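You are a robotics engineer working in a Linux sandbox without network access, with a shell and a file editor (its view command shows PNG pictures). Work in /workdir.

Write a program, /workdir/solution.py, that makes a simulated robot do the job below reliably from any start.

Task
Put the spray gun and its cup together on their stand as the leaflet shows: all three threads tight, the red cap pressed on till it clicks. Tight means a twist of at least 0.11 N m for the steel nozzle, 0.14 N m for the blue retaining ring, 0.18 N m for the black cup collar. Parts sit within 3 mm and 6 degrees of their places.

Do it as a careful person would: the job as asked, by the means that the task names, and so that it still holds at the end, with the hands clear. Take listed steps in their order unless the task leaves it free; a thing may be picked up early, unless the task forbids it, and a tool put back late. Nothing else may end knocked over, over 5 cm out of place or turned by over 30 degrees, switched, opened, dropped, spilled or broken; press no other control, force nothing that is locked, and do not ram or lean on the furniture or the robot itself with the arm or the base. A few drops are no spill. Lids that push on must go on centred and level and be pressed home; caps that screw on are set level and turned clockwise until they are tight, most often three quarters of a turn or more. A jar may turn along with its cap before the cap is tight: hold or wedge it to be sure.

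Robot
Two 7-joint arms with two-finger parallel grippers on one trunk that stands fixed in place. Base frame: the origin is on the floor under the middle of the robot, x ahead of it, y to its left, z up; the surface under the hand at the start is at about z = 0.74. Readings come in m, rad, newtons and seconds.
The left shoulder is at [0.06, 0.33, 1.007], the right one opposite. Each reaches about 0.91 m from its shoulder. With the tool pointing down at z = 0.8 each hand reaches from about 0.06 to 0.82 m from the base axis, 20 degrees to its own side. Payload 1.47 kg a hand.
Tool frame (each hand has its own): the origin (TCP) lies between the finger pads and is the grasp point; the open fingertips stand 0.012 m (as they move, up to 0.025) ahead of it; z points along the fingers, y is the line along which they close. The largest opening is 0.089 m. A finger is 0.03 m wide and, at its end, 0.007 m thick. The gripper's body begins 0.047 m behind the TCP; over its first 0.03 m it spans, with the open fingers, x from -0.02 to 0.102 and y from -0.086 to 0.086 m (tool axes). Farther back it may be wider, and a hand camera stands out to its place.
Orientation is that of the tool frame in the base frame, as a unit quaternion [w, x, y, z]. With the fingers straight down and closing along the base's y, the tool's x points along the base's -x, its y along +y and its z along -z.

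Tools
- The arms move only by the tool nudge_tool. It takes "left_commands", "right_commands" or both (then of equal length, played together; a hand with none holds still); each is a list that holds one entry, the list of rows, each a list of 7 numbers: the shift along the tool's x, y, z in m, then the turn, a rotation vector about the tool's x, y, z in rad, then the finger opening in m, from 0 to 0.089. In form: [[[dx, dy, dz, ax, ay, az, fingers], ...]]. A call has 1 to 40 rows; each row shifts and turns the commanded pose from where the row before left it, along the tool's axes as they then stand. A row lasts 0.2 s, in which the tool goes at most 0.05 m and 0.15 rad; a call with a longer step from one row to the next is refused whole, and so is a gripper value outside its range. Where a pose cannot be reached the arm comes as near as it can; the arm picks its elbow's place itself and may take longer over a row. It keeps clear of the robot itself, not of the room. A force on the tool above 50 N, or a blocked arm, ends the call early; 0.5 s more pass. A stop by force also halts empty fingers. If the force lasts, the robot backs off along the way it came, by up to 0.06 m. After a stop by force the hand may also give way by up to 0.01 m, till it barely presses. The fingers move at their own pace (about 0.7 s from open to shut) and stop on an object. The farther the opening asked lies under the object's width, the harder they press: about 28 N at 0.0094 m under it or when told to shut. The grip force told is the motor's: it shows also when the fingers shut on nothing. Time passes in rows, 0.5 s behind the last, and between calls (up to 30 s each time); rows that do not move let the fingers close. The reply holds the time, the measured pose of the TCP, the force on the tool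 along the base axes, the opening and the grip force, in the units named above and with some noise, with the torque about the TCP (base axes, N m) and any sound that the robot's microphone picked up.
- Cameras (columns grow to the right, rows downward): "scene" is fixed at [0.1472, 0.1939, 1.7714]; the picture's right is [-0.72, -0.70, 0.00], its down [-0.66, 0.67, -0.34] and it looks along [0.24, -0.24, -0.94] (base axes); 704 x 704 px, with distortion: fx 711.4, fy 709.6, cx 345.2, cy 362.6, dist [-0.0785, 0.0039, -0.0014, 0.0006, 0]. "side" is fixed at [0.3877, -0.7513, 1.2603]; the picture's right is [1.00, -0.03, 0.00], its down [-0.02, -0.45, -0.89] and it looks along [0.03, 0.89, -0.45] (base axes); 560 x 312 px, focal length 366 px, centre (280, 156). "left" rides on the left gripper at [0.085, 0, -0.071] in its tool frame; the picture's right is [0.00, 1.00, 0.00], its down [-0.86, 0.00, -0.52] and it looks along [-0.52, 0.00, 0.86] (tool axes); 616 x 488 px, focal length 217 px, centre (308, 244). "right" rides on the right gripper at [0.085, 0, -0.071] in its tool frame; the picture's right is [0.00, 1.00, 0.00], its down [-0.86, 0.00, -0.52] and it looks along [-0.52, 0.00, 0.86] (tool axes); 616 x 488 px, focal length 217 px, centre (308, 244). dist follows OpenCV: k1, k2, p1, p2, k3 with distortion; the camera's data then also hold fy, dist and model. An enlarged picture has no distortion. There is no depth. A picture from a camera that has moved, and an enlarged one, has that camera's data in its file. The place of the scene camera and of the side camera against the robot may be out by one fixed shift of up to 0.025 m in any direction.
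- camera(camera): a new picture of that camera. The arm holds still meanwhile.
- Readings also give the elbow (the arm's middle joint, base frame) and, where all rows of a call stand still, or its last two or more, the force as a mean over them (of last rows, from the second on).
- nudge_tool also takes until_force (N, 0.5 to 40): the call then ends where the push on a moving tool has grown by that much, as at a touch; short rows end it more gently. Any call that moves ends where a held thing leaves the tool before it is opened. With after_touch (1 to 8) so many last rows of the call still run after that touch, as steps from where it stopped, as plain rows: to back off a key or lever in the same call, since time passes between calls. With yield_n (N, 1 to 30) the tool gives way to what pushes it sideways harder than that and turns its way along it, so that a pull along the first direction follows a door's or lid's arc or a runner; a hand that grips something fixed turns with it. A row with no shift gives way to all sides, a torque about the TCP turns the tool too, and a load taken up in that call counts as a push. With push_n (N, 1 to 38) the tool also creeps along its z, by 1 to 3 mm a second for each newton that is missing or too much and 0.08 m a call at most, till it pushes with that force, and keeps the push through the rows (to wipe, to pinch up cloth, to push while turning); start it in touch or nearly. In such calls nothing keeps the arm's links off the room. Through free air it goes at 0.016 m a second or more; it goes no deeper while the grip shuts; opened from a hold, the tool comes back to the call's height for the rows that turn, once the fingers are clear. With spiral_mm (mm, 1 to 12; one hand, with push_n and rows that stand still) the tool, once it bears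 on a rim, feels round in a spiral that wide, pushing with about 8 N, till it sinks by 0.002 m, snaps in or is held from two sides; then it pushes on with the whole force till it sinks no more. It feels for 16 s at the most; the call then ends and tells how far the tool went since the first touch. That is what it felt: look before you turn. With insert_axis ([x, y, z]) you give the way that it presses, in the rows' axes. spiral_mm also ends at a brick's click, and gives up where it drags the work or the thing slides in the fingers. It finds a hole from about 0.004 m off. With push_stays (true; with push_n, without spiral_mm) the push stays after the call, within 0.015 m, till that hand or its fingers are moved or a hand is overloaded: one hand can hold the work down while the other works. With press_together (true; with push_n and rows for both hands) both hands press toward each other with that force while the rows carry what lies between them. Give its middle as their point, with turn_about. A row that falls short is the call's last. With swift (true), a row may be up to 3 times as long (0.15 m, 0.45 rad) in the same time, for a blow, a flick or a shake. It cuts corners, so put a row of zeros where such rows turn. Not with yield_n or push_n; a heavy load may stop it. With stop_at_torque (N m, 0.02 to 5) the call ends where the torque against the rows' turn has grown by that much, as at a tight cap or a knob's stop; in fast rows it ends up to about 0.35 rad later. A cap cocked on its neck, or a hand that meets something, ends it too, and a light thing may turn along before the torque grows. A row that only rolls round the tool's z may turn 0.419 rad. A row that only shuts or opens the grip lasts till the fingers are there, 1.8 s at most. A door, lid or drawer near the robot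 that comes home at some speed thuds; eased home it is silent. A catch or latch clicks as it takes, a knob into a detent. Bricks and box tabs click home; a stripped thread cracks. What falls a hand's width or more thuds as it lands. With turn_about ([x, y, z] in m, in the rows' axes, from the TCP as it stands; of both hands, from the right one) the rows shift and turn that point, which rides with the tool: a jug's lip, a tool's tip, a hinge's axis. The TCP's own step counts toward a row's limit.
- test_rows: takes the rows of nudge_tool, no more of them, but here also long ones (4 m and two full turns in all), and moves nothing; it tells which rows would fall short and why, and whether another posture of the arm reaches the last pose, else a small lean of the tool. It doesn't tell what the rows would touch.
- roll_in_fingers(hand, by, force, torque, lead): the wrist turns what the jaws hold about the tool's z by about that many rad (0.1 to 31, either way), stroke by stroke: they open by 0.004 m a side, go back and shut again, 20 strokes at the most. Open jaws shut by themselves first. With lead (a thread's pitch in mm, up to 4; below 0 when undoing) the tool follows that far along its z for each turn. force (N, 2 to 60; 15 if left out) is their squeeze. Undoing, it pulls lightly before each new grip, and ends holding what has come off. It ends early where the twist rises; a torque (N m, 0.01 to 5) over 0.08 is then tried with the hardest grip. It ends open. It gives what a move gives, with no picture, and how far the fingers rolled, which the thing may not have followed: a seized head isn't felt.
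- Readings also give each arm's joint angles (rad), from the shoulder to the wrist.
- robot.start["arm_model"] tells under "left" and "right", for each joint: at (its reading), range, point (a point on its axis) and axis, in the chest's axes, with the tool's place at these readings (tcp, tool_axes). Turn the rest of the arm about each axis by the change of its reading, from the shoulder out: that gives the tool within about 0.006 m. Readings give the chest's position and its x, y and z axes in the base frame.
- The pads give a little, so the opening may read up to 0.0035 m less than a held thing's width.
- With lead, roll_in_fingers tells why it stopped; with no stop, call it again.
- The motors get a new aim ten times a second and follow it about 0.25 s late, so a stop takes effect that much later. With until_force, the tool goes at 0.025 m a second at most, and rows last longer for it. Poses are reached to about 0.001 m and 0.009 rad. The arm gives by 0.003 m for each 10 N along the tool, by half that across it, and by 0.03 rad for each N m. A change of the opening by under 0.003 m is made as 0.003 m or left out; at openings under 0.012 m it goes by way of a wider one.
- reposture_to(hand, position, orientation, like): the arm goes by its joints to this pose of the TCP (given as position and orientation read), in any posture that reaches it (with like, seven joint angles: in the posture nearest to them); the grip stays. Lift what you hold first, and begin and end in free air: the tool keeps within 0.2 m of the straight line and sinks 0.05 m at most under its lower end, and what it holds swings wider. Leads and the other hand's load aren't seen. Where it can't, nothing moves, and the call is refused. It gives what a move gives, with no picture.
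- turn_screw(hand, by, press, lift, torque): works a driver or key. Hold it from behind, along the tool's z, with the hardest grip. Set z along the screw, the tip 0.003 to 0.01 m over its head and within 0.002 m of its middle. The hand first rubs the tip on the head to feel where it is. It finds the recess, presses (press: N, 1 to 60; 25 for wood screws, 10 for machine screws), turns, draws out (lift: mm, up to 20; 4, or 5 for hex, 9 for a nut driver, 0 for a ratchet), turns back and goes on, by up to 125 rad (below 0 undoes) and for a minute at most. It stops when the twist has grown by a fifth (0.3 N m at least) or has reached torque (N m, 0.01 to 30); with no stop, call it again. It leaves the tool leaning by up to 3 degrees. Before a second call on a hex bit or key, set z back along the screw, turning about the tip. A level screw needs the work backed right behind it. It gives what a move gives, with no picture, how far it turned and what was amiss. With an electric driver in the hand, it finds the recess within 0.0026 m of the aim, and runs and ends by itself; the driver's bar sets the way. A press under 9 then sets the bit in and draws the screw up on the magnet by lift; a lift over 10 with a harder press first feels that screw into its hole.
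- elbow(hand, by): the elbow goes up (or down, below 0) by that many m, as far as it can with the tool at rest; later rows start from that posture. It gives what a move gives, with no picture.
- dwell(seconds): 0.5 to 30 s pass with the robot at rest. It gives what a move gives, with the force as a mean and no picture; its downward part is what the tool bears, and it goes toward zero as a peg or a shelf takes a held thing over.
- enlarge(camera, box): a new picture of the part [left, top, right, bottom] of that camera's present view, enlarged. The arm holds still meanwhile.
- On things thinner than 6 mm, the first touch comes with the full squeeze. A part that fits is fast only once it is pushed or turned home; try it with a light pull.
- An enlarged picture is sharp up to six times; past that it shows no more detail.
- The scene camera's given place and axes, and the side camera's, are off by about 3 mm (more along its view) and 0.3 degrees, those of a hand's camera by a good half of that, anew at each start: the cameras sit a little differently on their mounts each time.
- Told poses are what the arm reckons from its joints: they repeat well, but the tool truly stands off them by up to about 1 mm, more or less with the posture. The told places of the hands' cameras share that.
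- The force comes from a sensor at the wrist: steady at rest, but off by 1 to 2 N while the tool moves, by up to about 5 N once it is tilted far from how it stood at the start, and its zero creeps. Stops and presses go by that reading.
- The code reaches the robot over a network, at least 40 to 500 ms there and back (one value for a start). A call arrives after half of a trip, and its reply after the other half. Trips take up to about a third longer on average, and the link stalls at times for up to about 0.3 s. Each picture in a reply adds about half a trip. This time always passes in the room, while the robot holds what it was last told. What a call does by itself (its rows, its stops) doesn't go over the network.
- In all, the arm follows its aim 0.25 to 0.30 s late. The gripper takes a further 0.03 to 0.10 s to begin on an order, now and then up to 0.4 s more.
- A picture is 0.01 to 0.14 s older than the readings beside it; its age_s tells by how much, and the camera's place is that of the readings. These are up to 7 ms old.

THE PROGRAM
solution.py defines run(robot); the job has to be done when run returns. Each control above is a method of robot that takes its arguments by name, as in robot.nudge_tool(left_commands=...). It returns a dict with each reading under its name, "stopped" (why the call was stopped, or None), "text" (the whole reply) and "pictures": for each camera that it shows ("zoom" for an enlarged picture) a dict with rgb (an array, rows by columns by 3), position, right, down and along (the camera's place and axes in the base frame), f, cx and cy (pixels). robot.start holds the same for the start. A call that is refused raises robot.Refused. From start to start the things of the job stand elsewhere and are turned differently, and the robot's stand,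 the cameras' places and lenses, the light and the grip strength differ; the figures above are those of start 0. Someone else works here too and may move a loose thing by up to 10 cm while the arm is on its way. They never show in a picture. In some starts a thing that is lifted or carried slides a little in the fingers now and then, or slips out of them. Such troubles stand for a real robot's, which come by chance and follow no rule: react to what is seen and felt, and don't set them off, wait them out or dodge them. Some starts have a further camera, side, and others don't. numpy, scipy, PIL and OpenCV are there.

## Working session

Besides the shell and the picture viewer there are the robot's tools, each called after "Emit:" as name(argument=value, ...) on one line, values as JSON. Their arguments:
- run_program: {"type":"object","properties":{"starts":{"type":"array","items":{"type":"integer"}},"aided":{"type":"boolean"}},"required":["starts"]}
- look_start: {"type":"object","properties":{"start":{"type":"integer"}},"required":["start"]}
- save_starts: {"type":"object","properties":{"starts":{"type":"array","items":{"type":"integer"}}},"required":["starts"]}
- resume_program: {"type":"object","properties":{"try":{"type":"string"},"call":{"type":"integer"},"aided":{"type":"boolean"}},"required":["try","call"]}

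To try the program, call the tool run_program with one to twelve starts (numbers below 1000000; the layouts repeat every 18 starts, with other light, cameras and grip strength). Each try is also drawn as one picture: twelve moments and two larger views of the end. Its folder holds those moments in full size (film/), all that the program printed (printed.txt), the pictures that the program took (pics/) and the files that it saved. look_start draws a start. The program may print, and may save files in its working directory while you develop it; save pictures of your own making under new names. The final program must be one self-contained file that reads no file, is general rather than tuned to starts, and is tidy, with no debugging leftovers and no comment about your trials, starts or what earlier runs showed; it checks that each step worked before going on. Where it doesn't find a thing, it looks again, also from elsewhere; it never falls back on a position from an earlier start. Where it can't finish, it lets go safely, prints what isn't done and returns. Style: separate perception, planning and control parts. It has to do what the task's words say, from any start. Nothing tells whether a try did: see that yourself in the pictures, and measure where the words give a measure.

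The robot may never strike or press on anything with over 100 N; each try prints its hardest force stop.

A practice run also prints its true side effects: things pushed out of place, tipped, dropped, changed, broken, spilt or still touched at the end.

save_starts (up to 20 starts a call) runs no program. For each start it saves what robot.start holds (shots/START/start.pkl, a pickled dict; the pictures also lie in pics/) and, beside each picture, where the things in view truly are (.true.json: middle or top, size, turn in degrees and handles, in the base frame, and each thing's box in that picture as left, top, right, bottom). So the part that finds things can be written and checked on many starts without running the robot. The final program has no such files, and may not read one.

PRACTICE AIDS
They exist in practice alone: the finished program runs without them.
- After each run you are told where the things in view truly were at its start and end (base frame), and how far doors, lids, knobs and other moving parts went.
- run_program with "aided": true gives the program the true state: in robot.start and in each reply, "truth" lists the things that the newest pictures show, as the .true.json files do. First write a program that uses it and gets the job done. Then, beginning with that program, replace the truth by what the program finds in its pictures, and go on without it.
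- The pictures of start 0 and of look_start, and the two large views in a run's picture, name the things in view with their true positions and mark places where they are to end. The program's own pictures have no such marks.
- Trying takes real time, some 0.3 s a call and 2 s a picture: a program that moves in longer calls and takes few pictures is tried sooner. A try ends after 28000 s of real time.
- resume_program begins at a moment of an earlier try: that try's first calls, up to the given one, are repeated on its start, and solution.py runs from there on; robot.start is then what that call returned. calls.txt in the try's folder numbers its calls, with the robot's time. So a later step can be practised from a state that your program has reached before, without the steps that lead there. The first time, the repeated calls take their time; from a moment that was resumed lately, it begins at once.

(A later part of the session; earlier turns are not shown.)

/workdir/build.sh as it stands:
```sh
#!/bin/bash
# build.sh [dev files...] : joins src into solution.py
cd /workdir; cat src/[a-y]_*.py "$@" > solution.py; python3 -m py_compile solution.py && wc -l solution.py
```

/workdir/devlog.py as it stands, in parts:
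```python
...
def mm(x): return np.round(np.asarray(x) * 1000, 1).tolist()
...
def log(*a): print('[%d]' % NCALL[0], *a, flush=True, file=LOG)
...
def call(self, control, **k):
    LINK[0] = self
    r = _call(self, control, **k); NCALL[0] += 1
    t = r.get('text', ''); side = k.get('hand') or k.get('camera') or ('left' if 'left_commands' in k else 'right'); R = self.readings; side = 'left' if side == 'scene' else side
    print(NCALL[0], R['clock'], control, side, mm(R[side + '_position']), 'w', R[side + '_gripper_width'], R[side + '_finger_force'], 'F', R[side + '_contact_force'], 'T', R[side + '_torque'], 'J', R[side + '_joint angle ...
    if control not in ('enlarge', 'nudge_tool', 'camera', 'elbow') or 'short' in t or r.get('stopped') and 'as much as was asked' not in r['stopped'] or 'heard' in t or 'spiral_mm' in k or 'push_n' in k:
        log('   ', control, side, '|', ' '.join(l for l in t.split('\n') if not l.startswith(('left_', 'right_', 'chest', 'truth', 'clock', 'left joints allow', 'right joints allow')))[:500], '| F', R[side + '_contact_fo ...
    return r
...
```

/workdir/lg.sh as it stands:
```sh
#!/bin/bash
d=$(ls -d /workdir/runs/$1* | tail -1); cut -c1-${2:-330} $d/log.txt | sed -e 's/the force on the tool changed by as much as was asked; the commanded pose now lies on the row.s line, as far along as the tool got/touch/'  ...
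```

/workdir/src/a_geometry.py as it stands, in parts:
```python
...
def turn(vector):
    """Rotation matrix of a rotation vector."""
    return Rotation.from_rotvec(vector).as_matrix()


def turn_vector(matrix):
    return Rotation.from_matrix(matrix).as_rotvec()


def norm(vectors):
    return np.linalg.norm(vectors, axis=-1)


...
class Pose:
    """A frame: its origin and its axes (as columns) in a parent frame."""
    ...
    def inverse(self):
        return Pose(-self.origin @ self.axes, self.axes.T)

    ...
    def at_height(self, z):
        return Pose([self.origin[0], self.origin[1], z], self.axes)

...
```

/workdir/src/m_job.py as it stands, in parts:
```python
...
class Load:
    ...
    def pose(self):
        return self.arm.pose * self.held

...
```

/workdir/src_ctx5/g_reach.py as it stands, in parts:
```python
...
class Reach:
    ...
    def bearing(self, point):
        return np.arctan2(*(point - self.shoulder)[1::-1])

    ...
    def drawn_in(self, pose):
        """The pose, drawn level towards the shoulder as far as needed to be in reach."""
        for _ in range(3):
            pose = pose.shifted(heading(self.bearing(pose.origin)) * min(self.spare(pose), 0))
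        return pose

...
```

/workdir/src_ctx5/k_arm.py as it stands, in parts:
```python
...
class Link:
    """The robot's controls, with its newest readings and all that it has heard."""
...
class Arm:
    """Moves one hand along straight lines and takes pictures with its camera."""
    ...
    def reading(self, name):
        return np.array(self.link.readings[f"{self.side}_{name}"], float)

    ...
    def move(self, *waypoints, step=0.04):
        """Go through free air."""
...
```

```bash
cd /workdir && cat > ex12.py <<'E'

def run(robot):
    link = Link(robot); arms = [Arm(link, s) for s in ('left', 'right')]
    def go(arm, point, roll, lean=0.0):
        r = arm.reach; up = r.pose(point, roll).axes; pose = r.drawn_in(Pose(point, turn(up[:, 1] * lean) @ up))
        sg = 1 if arm.side == 'right' else -1
        like = [sg * r.bearing(pose.origin), 0.0, 0.0, 1.6, 0.0, 1.4 - lean, sg * (roll - np.pi)]
        x, y, z, w = Rotation.from_matrix(pose.axes).as_quat(); t = link.readings['clock']
        try:
            rep = link.call('reposture_to', hand=arm.side, position=pose.origin.tolist(), orientation=[w, x, y, z], like=like)
            miss = arm.pose.inverse() * pose
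            log(arm.side, point, roll, lean, 'dt %.1f' % (link.readings['clock'] - t), 'miss', mm(miss.origin), '%.3f' % norm(turn_vector(miss.axes)), arm.reading('joint angles'), 'like1 %.2f' % like[0])
        except Trouble as e: log(arm.side, point, roll, lean, e)
    L, R = arms
    go(R, (0.33, -0.42, 1.08), 3.1); go(L, (0.33, 0.42, 1.08), 3.1)
    for a, s in ((L, 1), (R, -1)):
        for p, roll, lean in [((.49, .22 * s, 1.15), .5, 0), ((.55, 0, 1.01), 5.7, 0), ((.55, 0, 1.01), .4, 0), ((.75, -.05 * s, 1.01), 3.1, 0), ((.31, .14 * s, 1.01), 1.2, 0), ((.4, -.2 * s, 1.01), 5, -.5), ((.64, 0, 1.01), np.pi, 1.1)]:
            go(a, p, roll, lean)
        for p, roll in (((.64, -.0, 1.01), np.pi), ((.4, -.11 * s, 1.01), np.pi + .7), ((.6, .2 * s, 1.01), np.pi - .7)):
            go(a, p, roll, 1.1)
            a.move(a.pose.at_height(.95)); log('  down', a.reading('joint angles'), a.reading('elbow'))
        go(a, (0.33, 0.42 * s, 1.08), 5.5)
E
./build.sh devlog.py ex12.py
```

```text
2183 solution.py
```

Emit:
run_program(starts=[130], aided=true)

```text
start 130: the program ran to its end; ended at 110 s after 30 calls; force stops 0; side effects: none; picture: runs/030_start130/film.png
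truly, at the start (base frame, m): needle spring middle [0.396, -0.202, 0.752], turned 66.0 degrees; paint needle middle [0.414, 0.135, 0.775], turned -89.0 degrees; white gasket middle [0.415, 0.08, 0.757], turned -89.0 degrees; black baffle ring middle [0.331, -0.035, 0.744], turned 128.0 degrees; brass air cap middle [0.424, -0.246, 0.758], turned -49.0 degrees; grey outer cup middle [0.363, 0.272, 0.772], turned 129.0 degrees; white cup liner middle [0.614, 0.33, 0.769], turned -76.0 degrees; green strainer middle [0.603, 0.083, 0.751], turned -60.0 degrees; yellow cup lid middle [0.336, 0.041, 0.758], turned 68.0 degrees; steel nozzle middle [0.445, -0.006, 0.752], turned 177.0 degrees; blue retaining ring middle [0.516, -0.176, 0.753], turned 58.0 degrees; black cup collar middle [0.632, 0.197, 0.748], turned -137.0 degrees; red spout cap middle [0.588, -0.223, 0.748], turned 38.0 degrees; parts block middle [0.414, 0.13, 0.748], turned -89.0 degrees; green thumb nut middle [0.523, -0.474, 0.748], turned 90.0 degrees; steel washer middle [0.59, -0.472, 0.757], turned 90.0 degrees
truly, at the end (base frame, m): needle spring middle [0.396, -0.202, 0.752], turned 66.0 degrees; paint needle middle [0.414, 0.135, 0.775], turned -89.0 degrees; white gasket middle [0.415, 0.08, 0.757], turned -89.0 degrees; black baffle ring middle [0.331, -0.035, 0.744], turned 128.0 degrees; brass air cap middle [0.424, -0.246, 0.758], turned -49.0 degrees; grey outer cup middle [0.363, 0.272, 0.772], turned 129.0 degrees; white cup liner middle [0.614, 0.33, 0.769], turned -76.0 degrees; green strainer middle [0.603, 0.083, 0.751], turned -60.0 degrees; yellow cup lid middle [0.336, 0.041, 0.758], turned 68.0 degrees; steel nozzle middle [0.445, -0.006, 0.752], turned 177.0 degrees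; blue retaining ring middle [0.516, -0.176, 0.753], turned 58.0 degrees; black cup collar middle [0.632, 0.197, 0.748], turned -137.0 degrees; red spout cap middle [0.588, -0.223, 0.748], turned 38.0 degrees; white mailer right inner wall middle [0.437, 0.519, 0.741], turned to 0.0 degrees (shut 90.0, open 0.0); white mailer right front ear middle [0.358, 0.583, 0.741], turned to -0.0 degrees (shut 90.0, open 0.0); white mailer right wall top middle [0.437, 0.548, 0.741], turned to 0.0 degrees (shut 90.0, open 0.0)
truly, parts that move: white mailer right inner wall turns from 90 (shut) to 0 (open) degrees: 0 at the start, 0 to 0 on the way, 0 at the end; white mailer right front ear turns from 90 (shut) to 0 (open) degrees: -0 at the start, -0 to -0 on the way, -0 at the end; white mailer right wall top turns from 90 (shut) to 0 (open) degrees: 0 at the start, 0 to 0 on the way, 0 at the end
```

```bash
cd /workdir && ./lg.sh 030 230 | awk 'NR<=3 || !/reposture_to (left|right) \|/'; ./lg.sh 030 400 | grep "reposture_to" | sed 's/^.*reposture_to//' | cut -c1-200 | sed 's/| F.*//' | sort | uniq -c | head
```

```text
[1]     reposture_to right |  | F [-0.3, 0.7, 0.0]
[1] right (0.33, -0.42, 1.08) 3.1 0.0 dt 3.8 miss [0.4, -0.0, 0.3] 0.003 [ 0.03 -0.69 -0.24  2.29 -0.15  1.52  0.13] like1 -0.32
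[2]     reposture_to left |  | F [0.0, 0.1, -0.1]
[2] left (0.33, 0.42, 1.08) 3.1 0.0 dt 3.4 miss [0.3, 0.4, -0.6] 0.002 [-0.68 -0.69  0.24  2.29  0.15  1.52 -0.14] like1 -0.32
[3] left (0.49, 0.22, 1.15) 0.5 0 dt 4.0 miss [-0.2, 0.4, 0.1] 0.008 [ 0.   -0.08  0.23  1.6   0.02  1.62  2.62] like1 0.25
[4] left (0.55, 0, 1.01) 5.7 0 dt 6.7 miss [0.2, -0.3, 0.1] 0.005 [ 0.42  0.41  0.23  1.38 -0.1   1.36 -2.5 ] like1 0.59
[5] left (0.55, 0, 1.01) 0.4 0 dt 6.7 miss [0.2, -0.3, -0.1] 0.005 [ 0.72  0.41 -0.18  1.38  0.07  1.36  2.69] like1 0.59
[6] left (0.75, -0.05, 1.01) 3.1 0 dt 3.9 miss [-0.1, -0.1, 0.0] 0.004 [ 0.47  0.78  0.07  0.79 -0.05  1.57  0.06] like1 0.50
[7] left (0.31, 0.14, 1.01) 1.2 0 dt 2.8 miss [0.1, 0.2, -0.2] 0.002 [-0.   -0.66  0.51  2.42  0.32  1.33  1.63] like1 0.65
[8] left (0.4, -0.2, 1.01) 5 -0.5 dt 4.4 miss [-0.4, -0.6, 0.1] 0.004 [ 1.09  0.47  0.11  1.36 -0.56  1.3  -1.52] like1 1.00
[9] left (0.64, 0, 1.01) 3.141592653589793 1.1 dt 2.9 miss [-0.1, 0.1, 0.4] 0.004 [ 0.5   0.3   0.02  2.16  0.02 -0.41 -0.02] like1 0.52
[10] left (0.64, -0.0, 1.01) 3.141592653589793 1.1 dt 0.9 miss [-0.1, -0.3, 0.2] 0.003 [ 0.51  0.3   0.02  2.16  0.02 -0.41 -0.02] like1 0.52
[11]   down [ 0.5   0.44  0.02  2.17  0.02 -0.56 -0.02] [0.21 0.25 1.25]
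[12] left (0.4, -0.11, 1.01) 3.8415926535897933 1.1 dt 3.2 miss [-0.5, 0.1, 0.4] 0.005 [ 0.78 -0.02 -0.08  2.25  1.52  0.79 -2.05] like1 0.91
[13]   down [ 0.77  0.09 -0.08  2.27  1.67  0.8  -2.24] [0.12 0.28 1.29]
[14] left (0.6, 0.2, 1.01) 2.441592653589793 1.1 dt 5.4 miss [0.2, 0.7, -0.3] 0.003 [-1.17 -0.6   1.42  2.31 -0.96  0.26  1.8 ] like1 0.24
[15]   down [-1.32 -0.78  1.56  2.34 -0.98  0.11  1.97] [0.06 0.12 1.22]
[16] left (0.33, 0.42, 1.08) 5.5 0.0 dt 5.5 miss [-0.3, 0.3, -0.2] 0.004 [ 0.05 -0.69 -0.25  2.29 -0.15  1.52 -2.18] like1 -0.32
[17] right (0.49, -0.22, 1.15) 0.5 0 dt 4.0 miss [-0.2, -0.4, 0.6] 0.002 [ 0.38 -0.08 -0.13  1.6  -0.01  1.62 -2.63] like1 0.25
[18] right (0.55, 0, 1.01) 5.7 0 dt 6.7 miss [-0.3, 0.3, 0.3] 0.007 [ 0.65  0.41 -0.07  1.38  0.03  1.36  2.54] like1 0.59
[19] right (0.55, 0, 1.01) 0.4 0 dt 6.8 miss [-0.1, -0.1, 0.2] 0.006 [ 0.3   0.43  0.39  1.38 -0.16  1.36 -2.65] like1 0.59
[20] right (0.75, 0.05, 1.01) 3.1 0 dt 3.8 miss [-0.0, -0.3, 0.0] 0.008 [ 0.53  0.79 -0.05  0.78  0.04  1.58 -0.05] like1 0.50
[21] right (0.31, -0.14, 1.01) 1.2 0 dt 2.7 miss [-0.2, 0.2, -0.3] 0.004 [ 1.32 -0.67 -0.53  2.42 -0.33  1.34 -1.62] like1 0.65
[22] right (0.4, 0.2, 1.01) 5 -0.5 dt 4.4 miss [0.1, -0.1, 0.4] 0.002 [ 0.96  0.48 -0.18  1.36  0.6   1.31  1.5 ] like1 1.00
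[23] right (0.64, 0, 1.01) 3.141592653589793 1.1 dt 2.9 miss [0.2, 0.1, 0.1] 0.001 [ 0.51  0.3   0.01  2.16  0.01 -0.42 -0.01] like1 0.52
[24] right (0.64, -0.0, 1.01) 3.141592653589793 1.1 dt 0.9 miss [0.2, 0.0, -0.0] 0.001 [ 0.51  0.3   0.01  2.16  0.01 -0.42 -0.01] like1 0.52
[25]   down [ 0.51  0.44  0.01  2.17  0.01 -0.57 -0.01] [ 0.21 -0.24  1.25]
[26] right (0.4, 0.11, 1.01) 3.8415926535897933 1.1 dt 3.1 miss [0.6, -0.4, -0.1] 0.002 [-0.49 -0.55  1.42  2.29 -1.06  0.3   1.86] like1 0.91
[27]   down [-0.66 -0.73  1.58  2.32 -1.1   0.15  2.05] [-0.06 -0.17  1.23]
[28] right (0.6, -0.2, 1.01) 2.441592653589793 1.1 dt 5.5 miss [0.3, -0.3, -0.1] 0.004 [ 1.52 -0.21 -1.43  2.26  1.41  0.6  -2.03] like1 0.24
[29]   down [ 1.9  -0.34 -1.78  2.28  1.5   0.49 -2.25] [ 0.14 -0.42  1.28]
[30] right (0.33, -0.42, 1.08) 5.5 0.0 dt 6.0 miss [0.1, -0.3, -0.1] 0.002 [-0.37 -0.66  0.04  2.29  0.02  1.51  2.33] like1 -0.32
     12  left |  
     12  right |  
```

```bash
cd /workdir; wc -l src/*.py; ls
```

```text
  206 src/a_geometry.py
  118 src/b_parts.py
  194 src/c_fitting.py
  229 src/d_survey.py
   80 src/d_tipped.py
   91 src/e_bench.py
   71 src/g_reach.py
  134 src/h_grasp.py
  150 src/i_righting.py
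  160 src/k_arm.py
  585 src/m_job.py
 2018 total
__pycache__
a.txt
b.txt
blob.py
build.sh
devlib.py
devlog.py
devsave.py
dv.py
ex1.py
ex10.py
ex11.py
ex12.py
ex2.py
ex3.py
ex4.py
ex5.py
ex6.py
ex7.py
ex8.py
ex9.py
lg.sh
mkresume.py
mont.py
pics
rect.py
runs
shapes0.py
shapes1.py
shapes2.py
shots
solution.py
src
src_ctx5
start0
t1.py
t10.py
t11.py
t12.py
t13.py
t14.py
t15.py
t16.py
t17.py
t18.py
t19.py
t2.py
t20.py
t21.py
t22.py
t22.sh
t23.py
t24.py
t3.py
t4.py
t5.py
t6.py
t7.py
t8.py
t9.py
truth.py
```

```bash
cd /workdir; cat src/a_geometry.py src/b_parts.py
```

```text
"""Assemble the spray gun and its cup on their stand, in the leaflet's order."""

from dataclasses import dataclass
from functools import cached_property, lru_cache
from itertools import cycle, product

import cv2
import numpy as np
from scipy.optimize import least_squares
from scipy.spatial import cKDTree
from scipy.spatial.transform import Rotation

# =============================================================================
# Geometry
# =============================================================================

MM = 0.001
GOLDEN_ANGLE = np.pi * (3 - np.sqrt(5))
UP = np.array([0.0, 0.0, 1.0])
TOOL_DOWN = np.diag([-1.0, 1.0, -1.0])


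def turn(vector):
    """Rotation matrix of a rotation vector."""
    return Rotation.from_rotvec(vector).as_matrix()


def turn_vector(matrix):
    return Rotation.from_matrix(matrix).as_rotvec()


def norm(vectors):
    return np.linalg.norm(vectors, axis=-1)


def unit(vectors):
    return vectors / np.maximum(norm(vectors), 1e-12)[..., None]


def heading(angle):
    return np.array([np.cos(angle), np.sin(angle), 0.0])


def leaning(bearing, tilt):
    """Axes whose z is tilted towards a bearing, and whose y is level."""
    return turn(UP * bearing) @ turn([0, tilt, 0])


def wrap(angle, period=2 * np.pi):
    return (angle + period / 2) % period - period / 2


class Pose:
    """A frame: its origin and its axes (as columns) in a parent frame."""

    def __init__(self, origin, axes=None):
        self.origin = np.array(origin, float)
        self.axes = np.eye(3) if axes is None else np.array(axes, float)

    def outward(self, points):
        return np.asarray(points) @ self.axes.T + self.origin

    def inward(self, points):
        return (np.asarray(points) - self.origin) @ self.axes

    def __mul__(self, other):
        return Pose(self.outward(other.origin), self.axes @ other.axes)

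    def inverse(self):
        return Pose(-self.origin @ self.axes, self.axes.T)

    def shifted(self, shift):
        return Pose(self.origin + shift, self.axes)

    def at_height(self, z):
        return Pose([self.origin[0], self.origin[1], z], self.axes)

    @property
    def tilt(self):
        """Angle between the frame's z axis and the vertical line."""
        return float(np.arccos(min(1.0, abs(self.axes[2, 2]))))


class Shape:
    """A solid of revolution, given by its closed (radius, height) outline in mm."""

    CELL = 0.1 * MM

    def __init__(self, outline):
        self.outline = np.array(outline, float) * MM
        self.radius, self.height = self.outline.max(axis=0)
        self.low = self.outline[:, 1].min()
        cells = np.round((self.outline - [0, self.low]) / self.CELL).astype(np.int32)
        section = np.zeros((cells[:, 1].max() + 3, cells[:, 0].max() + 3), np.uint8)
        cv2.fillPoly(section, [cells], 1)
        self.section = cv2.erode(section, np.ones((3, 3), np.uint8)).astype(bool)

    @property
    def profile(self):
        """Points (radius, height) all along each side of the outline."""
        return np.linspace(self.outline, np.roll(self.outline, -1, axis=0), 200, axis=1)

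    def inner_points(self, count):
        """Points that are spread evenly through the solid."""
        rows, columns = np.nonzero(self.section)
        volume = np.cumsum(columns + 0.5)
        chosen = np.searchsorted(volume, (np.arange(count) + 0.5) / count * volume[-1])
        radii, angles = columns[chosen] * self.CELL, np.arange(count) * GOLDEN_ANGLE
        return np.stack([radii * np.cos(angles), radii * np.sin(angles), rows[chosen] * self.CELL + self.low], 1)

    def skin(self, count):
        """Points that are spread evenly over the surface."""
        profile = self.profile
        area = np.cumsum(profile[..., 0] * norm(profile[:, -1:] - profile[:, :1]))
        radii, heights = profile.reshape(-1, 2)[np.searchsorted(area, (np.arange(count) + 0.5) / count * area[-1])].T
        angles = np.arange(count) * GOLDEN_ANGLE
        return np.stack([radii * np.cos(angles), radii * np.sin(angles), heights], 1)

    def rims(self, spacing=3 * MM):
        """Points on the circles that the outline's corners sweep."""
        return np.array([r * heading(angle) + z * UP for r, z in self.outline
                         for angle in np.linspace(0, 2 * np.pi, int(2 * np.pi * r / spacing) + 2)])

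    def hang(self, axes):
        """How far the solid reaches below its origin when it has these axes."""
        return float((self.outline @ [norm(axes[2, :2]), -axes[2, 2]]).max())

    def hides(self, points, eye):
        """Which points does the solid hide from the eye? All in the solid's frame."""
        steps = np.arange(0.4 * MM, 2 * self.radius + self.height - self.low, 0.5 * MM)
        along = points[:, None] + unit(eye - points)[:, None] * steps[:, None]
        rows = np.round((along[..., 2] - self.low) / self.CELL).astype(int)
        columns = np.round(norm(along[..., :2]) / self.CELL).astype(int)
        last_row, last_column = np.array(self.section.shape) - 1
        inside = self.section[np.clip(rows, 0, last_row), np.minimum(columns, last_column)]
        return (inside & (rows > 0)).any(axis=1)

    def edges(self, eye, spacing=MM):
        """Points and directions of the creases and contours that the eye can see."""
        points, directions = [], []
        bearing, distance = np.arctan2(eye[1], eye[0]), max(norm(eye[:2]), 1e-6)
        for (r, z), (next_r, next_z) in zip(self.outline, np.roll(self.outline, -1, axis=0)):
            if r > 0:
                angles = np.linspace(0, 2 * np.pi, max(16, int(2 * np.pi * r / spacing)), endpoint=False)
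                c, s = np.cos(angles), np.sin(angles)
                points.append(np.stack([r * c, r * s, np.full_like(c, z)], 1))
                directions.append(np.stack([-s, c, 0 * c], 1))
            if next_z - z > 2 * MM and r > 0:
                cosine = (r + (next_r - r) / (next_z - z) * (eye[2] - z)) / distance
                for angle in bearing + np.arccos(cosine) * np.array([-1, 1]) if abs(cosine) < 1 else []:
                    start, end = r * heading(angle) + z * UP, next_r * heading(angle) + next_z * UP
                    shares = np.linspace(0, 1, max(3, int(norm(end - start) / spacing) + 2))[1:-1, None]
                    points.append(start + shares * (end - start))
                    directions.append(np.tile(unit(end - start), (len(shares), 1)))
        points, directions = np.concatenate(points), np.concatenate(directions)
        seen = ~self.hides(points, eye)
        return points[seen], directions[seen]


def grid_over(area, step, z):
    """Level grid of points between a low and a high corner."""
    xs, ys = (np.linspace(low, high, round((high - low) / step) + 1) for low, high in np.transpose(area)[:2])
    return np.stack(np.meshgrid(xs, ys, [z], indexing="ij"), -1)[:, :, 0]


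def box_corners(boxes):
    return np.stack([boxes[:, choice, [0, 1, 2]] for choice in product((0, 1), repeat=3)], axis=1)


def box_points(box):
    """Points all over the top of a box and at its lower corners."""
    top = grid_over(box, 4 * MM, box[1][2])
    return np.concatenate([top.reshape(-1, 3), top[[0, 0, -1, -1], [0, -1, 0, -1]] - UP * (box[1][2] - box[0][2])])


def fingertip_lead(opening):
    """How far the fingertips stand ahead of the TCP; the fingers swing on a linkage."""
    return np.sqrt(0.055 ** 2 - (opening / 2 - 0.0089) ** 2) - 0.030


def hand_boxes(opening):
    """The hand as boxes (low corner, high corner) in the tool frame: fingertips first, the camera last."""
    tip, pad = fingertip_lead(opening), opening / 2
    finger = [((-0.015, pad, tip - 0.011), (0.015, pad + 0.007, tip)),
              ((-0.015, pad, tip - 0.040), (0.015, pad + 0.0135, tip - 0.010)),
              ((-0.015, pad, tip - 0.056), (0.015, pad + 0.022, tip - 0.040)),
              ((-0.009, pad, tip - 0.095), (0.009, pad + 0.036, tip - 0.052)),
              ((-0.009, pad, tip - 0.095), (0.009, pad + 0.050, tip - 0.060))]
    fingers = [box for low, high in finger
               for box in ((low, high), ((low[0], -high[1], low[2]), (high[0], -low[1], high[2])))]
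    body = [((-0.030, -0.055, -0.100), (0.030, 0.055, -0.048)),
            ((-0.038, -0.052, -0.160), (0.038, 0.052, -0.100)),
            ((-0.050, -0.055, -0.230), (0.050, 0.055, -0.160)),
            ((-0.059, -0.020, -0.122), (-0.030, 0.020, -0.081)),
            ((0.030, -0.010, -0.130), (0.080, 0.010, -0.090)),
            ((0.068, -0.021, -0.102), (0.110, 0.021, -0.062))]
    return np.array(fingers + body)


def boxes_hide(boxes, points, eye):
    """Which points do the boxes hide from the eye? All in the boxes' frame."""
    way = (points - eye)[:, None]
    way = np.where(np.abs(way) < 1e-9, 1e-9, way)
    first, second = (boxes[:, 0] - eye) / way, (boxes[:, 1] - eye) / way
    enter, leave = np.minimum(first, second).max(-1), np.maximum(first, second).min(-1)
    return ((enter < leave) & (enter < 1) & (leave > 0)).any(axis=1)


# =============================================================================
# The things of the job
# =============================================================================

BENCH = 0.740
PLATE = BENCH + 0.008
NECK = BENCH + 0.144
SEAT_FROM_GUN = 0.1045
PITCH = 0.0015
THREAD_TURN = 3 * 2 * np.pi


@dataclass(frozen=True, eq=False)
class Part:
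    """A loose part. Lengths are in m; the colour is (brightness, red - green, green - blue) against wood."""

    name: str
    shape: Shape
    colour: tuple
    clarity: float          # share of its outline's edges that a picture usually shows
    width: float            # between the jaws
    tips: float             # height of the fingertips over its foot while it is held
    home: str               # "gun" or "seat"
    rest: float             # height of its foot over that of its home once it is fitted
    entry: float            # height of its foot over that of its home as it starts to go on
    perch: float = 0.0      # height of its foot over the bench where it is kept
    twist: float = 0.0      # torque that makes its thread tight
    room: float = -1.0      # height over its home down to which the fingertips have room; it slides on by itself
    ledge: float = 0.0      # height of a rim of its own that lies under the fingertips
    horns: float = 0.0      # by how much it stands out above its round shape
    reversible: bool = False

    @property
    def middle(self):
        return UP * self.shape.height / 2

    @property
    def size(self):
        """Radius of the ball round its middle that holds it."""
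        return float(np.hypot(self.shape.radius, self.shape.height / 2))

    @cached_property
    def tipping_angle(self):
        """The greatest tilt from which it falls back onto its foot."""
        radii, heights = self.shape.outline.T
        return np.arctan2(radii[heights < 2 * MM].max(), self.shape.inner_points(50)[:, 2].mean())

    def colour_misfit(self, tints):
        """Squared distance, in tolerances, of colours from its own."""
        tolerance = np.array([0.17, 0.025, 0.03]) + np.array([0.15, 0.15, 0.2]) * np.hypot(*self.colour[1:])
        return (((tints - self.colour) / tolerance) ** 2).sum(axis=-1)

    def fits_between(self, opening):
        return -0.0035 < opening - self.width < 0.003


GUN_HEAD = Shape([(0, -30), (16.5, -30), (16.5, -18), (7.5, -18), (7.5, -1.2), (6.5, 0), (5.7, 0),
                  (4.9, -1.2), (4.9, -28), (0, -28)])
CUP_SEAT = Shape([(26.3, 0), (30.9, 0), (30.9, 12.8), (29.9, 13.8), (27.9, 13.8), (26.3, 12.3)])
COILS = Shape([(3.2, 0)] + [(4.2, z) for z in np.linspace(0, 24, 17)] + [(3.2, 24)])

HORN_TOP = np.array([(7.1, -3.3, 36.7), (11.6, -3.3, 36.7), (11.6, 3.3, 36.7), (7.1, 3.3, 36.7)]) * MM

# The parts block round the needle's axis, with x towards the gasket: its upper deck, lower deck and rails.
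BLOCK_BOXES = np.array([[(-0.070, -0.020, BENCH), (0.020, 0.020, BENCH + 0.016)],
                        [(0.020, -0.020, BENCH), (0.080, 0.020, BENCH + 0.008)],
                        [(0.047, -0.020, BENCH), (0.063, 0.020, BENCH + 0.016)]])

# In the stand's frame, which has the gun on its z axis and x towards the seat; boxes by low and high corner.
STAND_MIDDLE, STAND_HALF_SIZE = 0.011, np.array([0.139, 0.042])
BENCH_TOP = np.array([(-0.318, -0.330), (0.450, 0.226)])
STAND_BOXES = np.array([[(-0.128, -0.042, BENCH), (0.150, 0.042, PLATE)],
                        [(-0.150, -0.010, 0.775), (-0.110, 0.010, 0.815)],
                        [(-0.115, -0.016, PLATE), (-0.075, 0.016, 0.832)],
                        [(-0.080, -0.012, 0.790), (-0.015, 0.012, 0.845)],
                        [(0.015, -0.011, 0.790), (0.042, 0.011, 0.847)],
                        [(-0.019, -0.019, PLATE), (0.019, 0.019, 0.800)],
                        [(-0.014, -0.014, 0.800), (0.014, 0.014, 0.855)],
                        [(-0.010, 0.010, 0.780), (0.010, 0.030, 0.800)]])

SPRING = Part("needle spring", Shape([(3.2, 0), (4.5, 0), (4.5, 24), (3.2, 24)]),
              (-0.27, -0.07, -0.12), 0.6, 0.009, 0.010, "gun", -0.070, 0.0, room=0.0015, reversible=True)
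NEEDLE = Part("paint needle", Shape([(0, 0), (4.5, 0), (4.5, 33), (2, 35), (2, 54), (0.7, 59), (0, 59)]),
              (-0.72, 0.22, 0.64), 0.6, 0.009, 0.015, "gun", -0.046, 0.0, perch=0.006, room=0.0015)
GASKET = Part("white gasket", Shape([(7.9, 0.6), (15, 0.6), (15, 2.4), (7.9, 2.4)]),
              (0.42, -0.13, -0.20), 0.95, 0.030, -0.004, "gun", -0.018, 0.0, perch=0.016, room=-0.0175,
              reversible=True)
BAFFLE = Part("black baffle ring", Shape([(7.9, 0.7), (15, 0.7), (15, 8.3), (14.3, 9), (7.9, 9)]),
              (-0.63, -0.09, -0.17), 0.87, 0.030, 0.002, "gun", -0.015, 0.0, reversible=True)
NOZZLE = Part("steel nozzle", Shape([(7.7, 0), (10.5, 0), (10.5, 11), (6, 15), (5.2, 21), (1.2, 24), (0, 24), (0, 8), (7.7, 8)]),
              (-0.25, -0.08, -0.14), 0.72, 0.021, 0.003, "gun", -0.006, -0.0015, twist=0.11)
AIR_CAP = Part("brass air cap", Shape([(11.2, 0), (15.4, 0), (15.4, 4), (13.5, 4), (13.5, 24), (11, 28),
                                       (1.8, 28), (1.8, 22), (11.2, 22)]),
               (-0.38, 0.12, 0.75), 0.75, 0.027, 0.007, "gun", -0.006, 0.005, ledge=0.0045, horns=0.0087)
RING = Part("blue retaining ring", Shape([(17.1, 0), (20.5, 0), (21.2, 1), (21.2, 23.9), (19.8, 25.5),
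                                          (13.9, 25.5), (13.9, 21.7), (17.1, 21.7)]),
            (-0.65, -0.58, -0.62), 0.8, 0.043, 0.005, "gun", -0.024, -0.0195, twist=0.14)
CUP = Part("grey outer cup", Shape([(0, 0), (24, 0), (25.8, 1.7), (25.8, 63.8), (23.6, 63.8), (22.6, 62.8),
                                    (22.6, 4.3), (0, 4.3)]),
           (-0.42, -0.12, -0.17), 0.75, 0.051, 0.040, "seat", 0.0, 0.014)
LINER = Part("white cup liner", Shape([(0, 0), (20, 0), (22.1, 2.8), (22.1, 56), (25.2, 56), (25.2, 57.8),
                                       (20.4, 57.8), (19.6, 56.8), (19.6, 3.4), (0, 3.4)]),
             (0.03, -0.09, -0.14), 0.82, 0.049, 0.044, "seat", 0.008, 0.064, room=0.066)
STRAINER = Part("green strainer", Shape([(16.5, 0), (19.2, 0), (19.2, 6), (25.4, 6), (25.4, 8), (18, 8), (18, 12),
                                         (17, 13), (16, 13), (16, 7), (6, 7), (6, 21), (5, 22), (0, 22), (0, 6), (16.5, 6)]),
                (-0.35, -0.44, 0.06), 0.75, 0.012, 0.014, "seat", 0.060, 0.066, ledge=0.013)
LID = Part("yellow cup lid", Shape([(18.5, 0), (25.4, 0), (25.4, 3), (21.4, 3), (21.4, 18), (8, 24), (8, 36),
                                    (4.3, 36), (4.3, 22), (18.5, 16)]),
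           (-0.18, 0.05, 0.70), 0.85, 0.043, 0.0055, "seat", 0.068, 0.073, ledge=0.004)
COLLAR = Part("black cup collar", Shape([(25.9, 0), (29, 0), (29.8, 1), (29.8, 14.7), (28.8, 15.7), (22, 15.7),
                                         (22, 12.1), (25.9, 12.1)]),
              (-0.85, -0.08, -0.15), 0.87, 0.060, 0.003, "seat", 0.0577, 0.0622, twist=0.18)
RED_CAP = Part("red spout cap", Shape([(8.5, 0), (10.9, 0), (10.9, 14.5), (9.5, 16.5), (0, 16.5), (0, 13), (8.5, 13)]),
               (-0.44, 0.70, -0.13), 0.82, 0.022, 0.003, "seat", 0.0968, 0.104)

LEAFLET_ORDER = (SPRING, NEEDLE, GASKET, BAFFLE, NOZZLE, AIR_CAP, RING, CUP, LINER, STRAINER, LID, COLLAR, RED_CAP)
```

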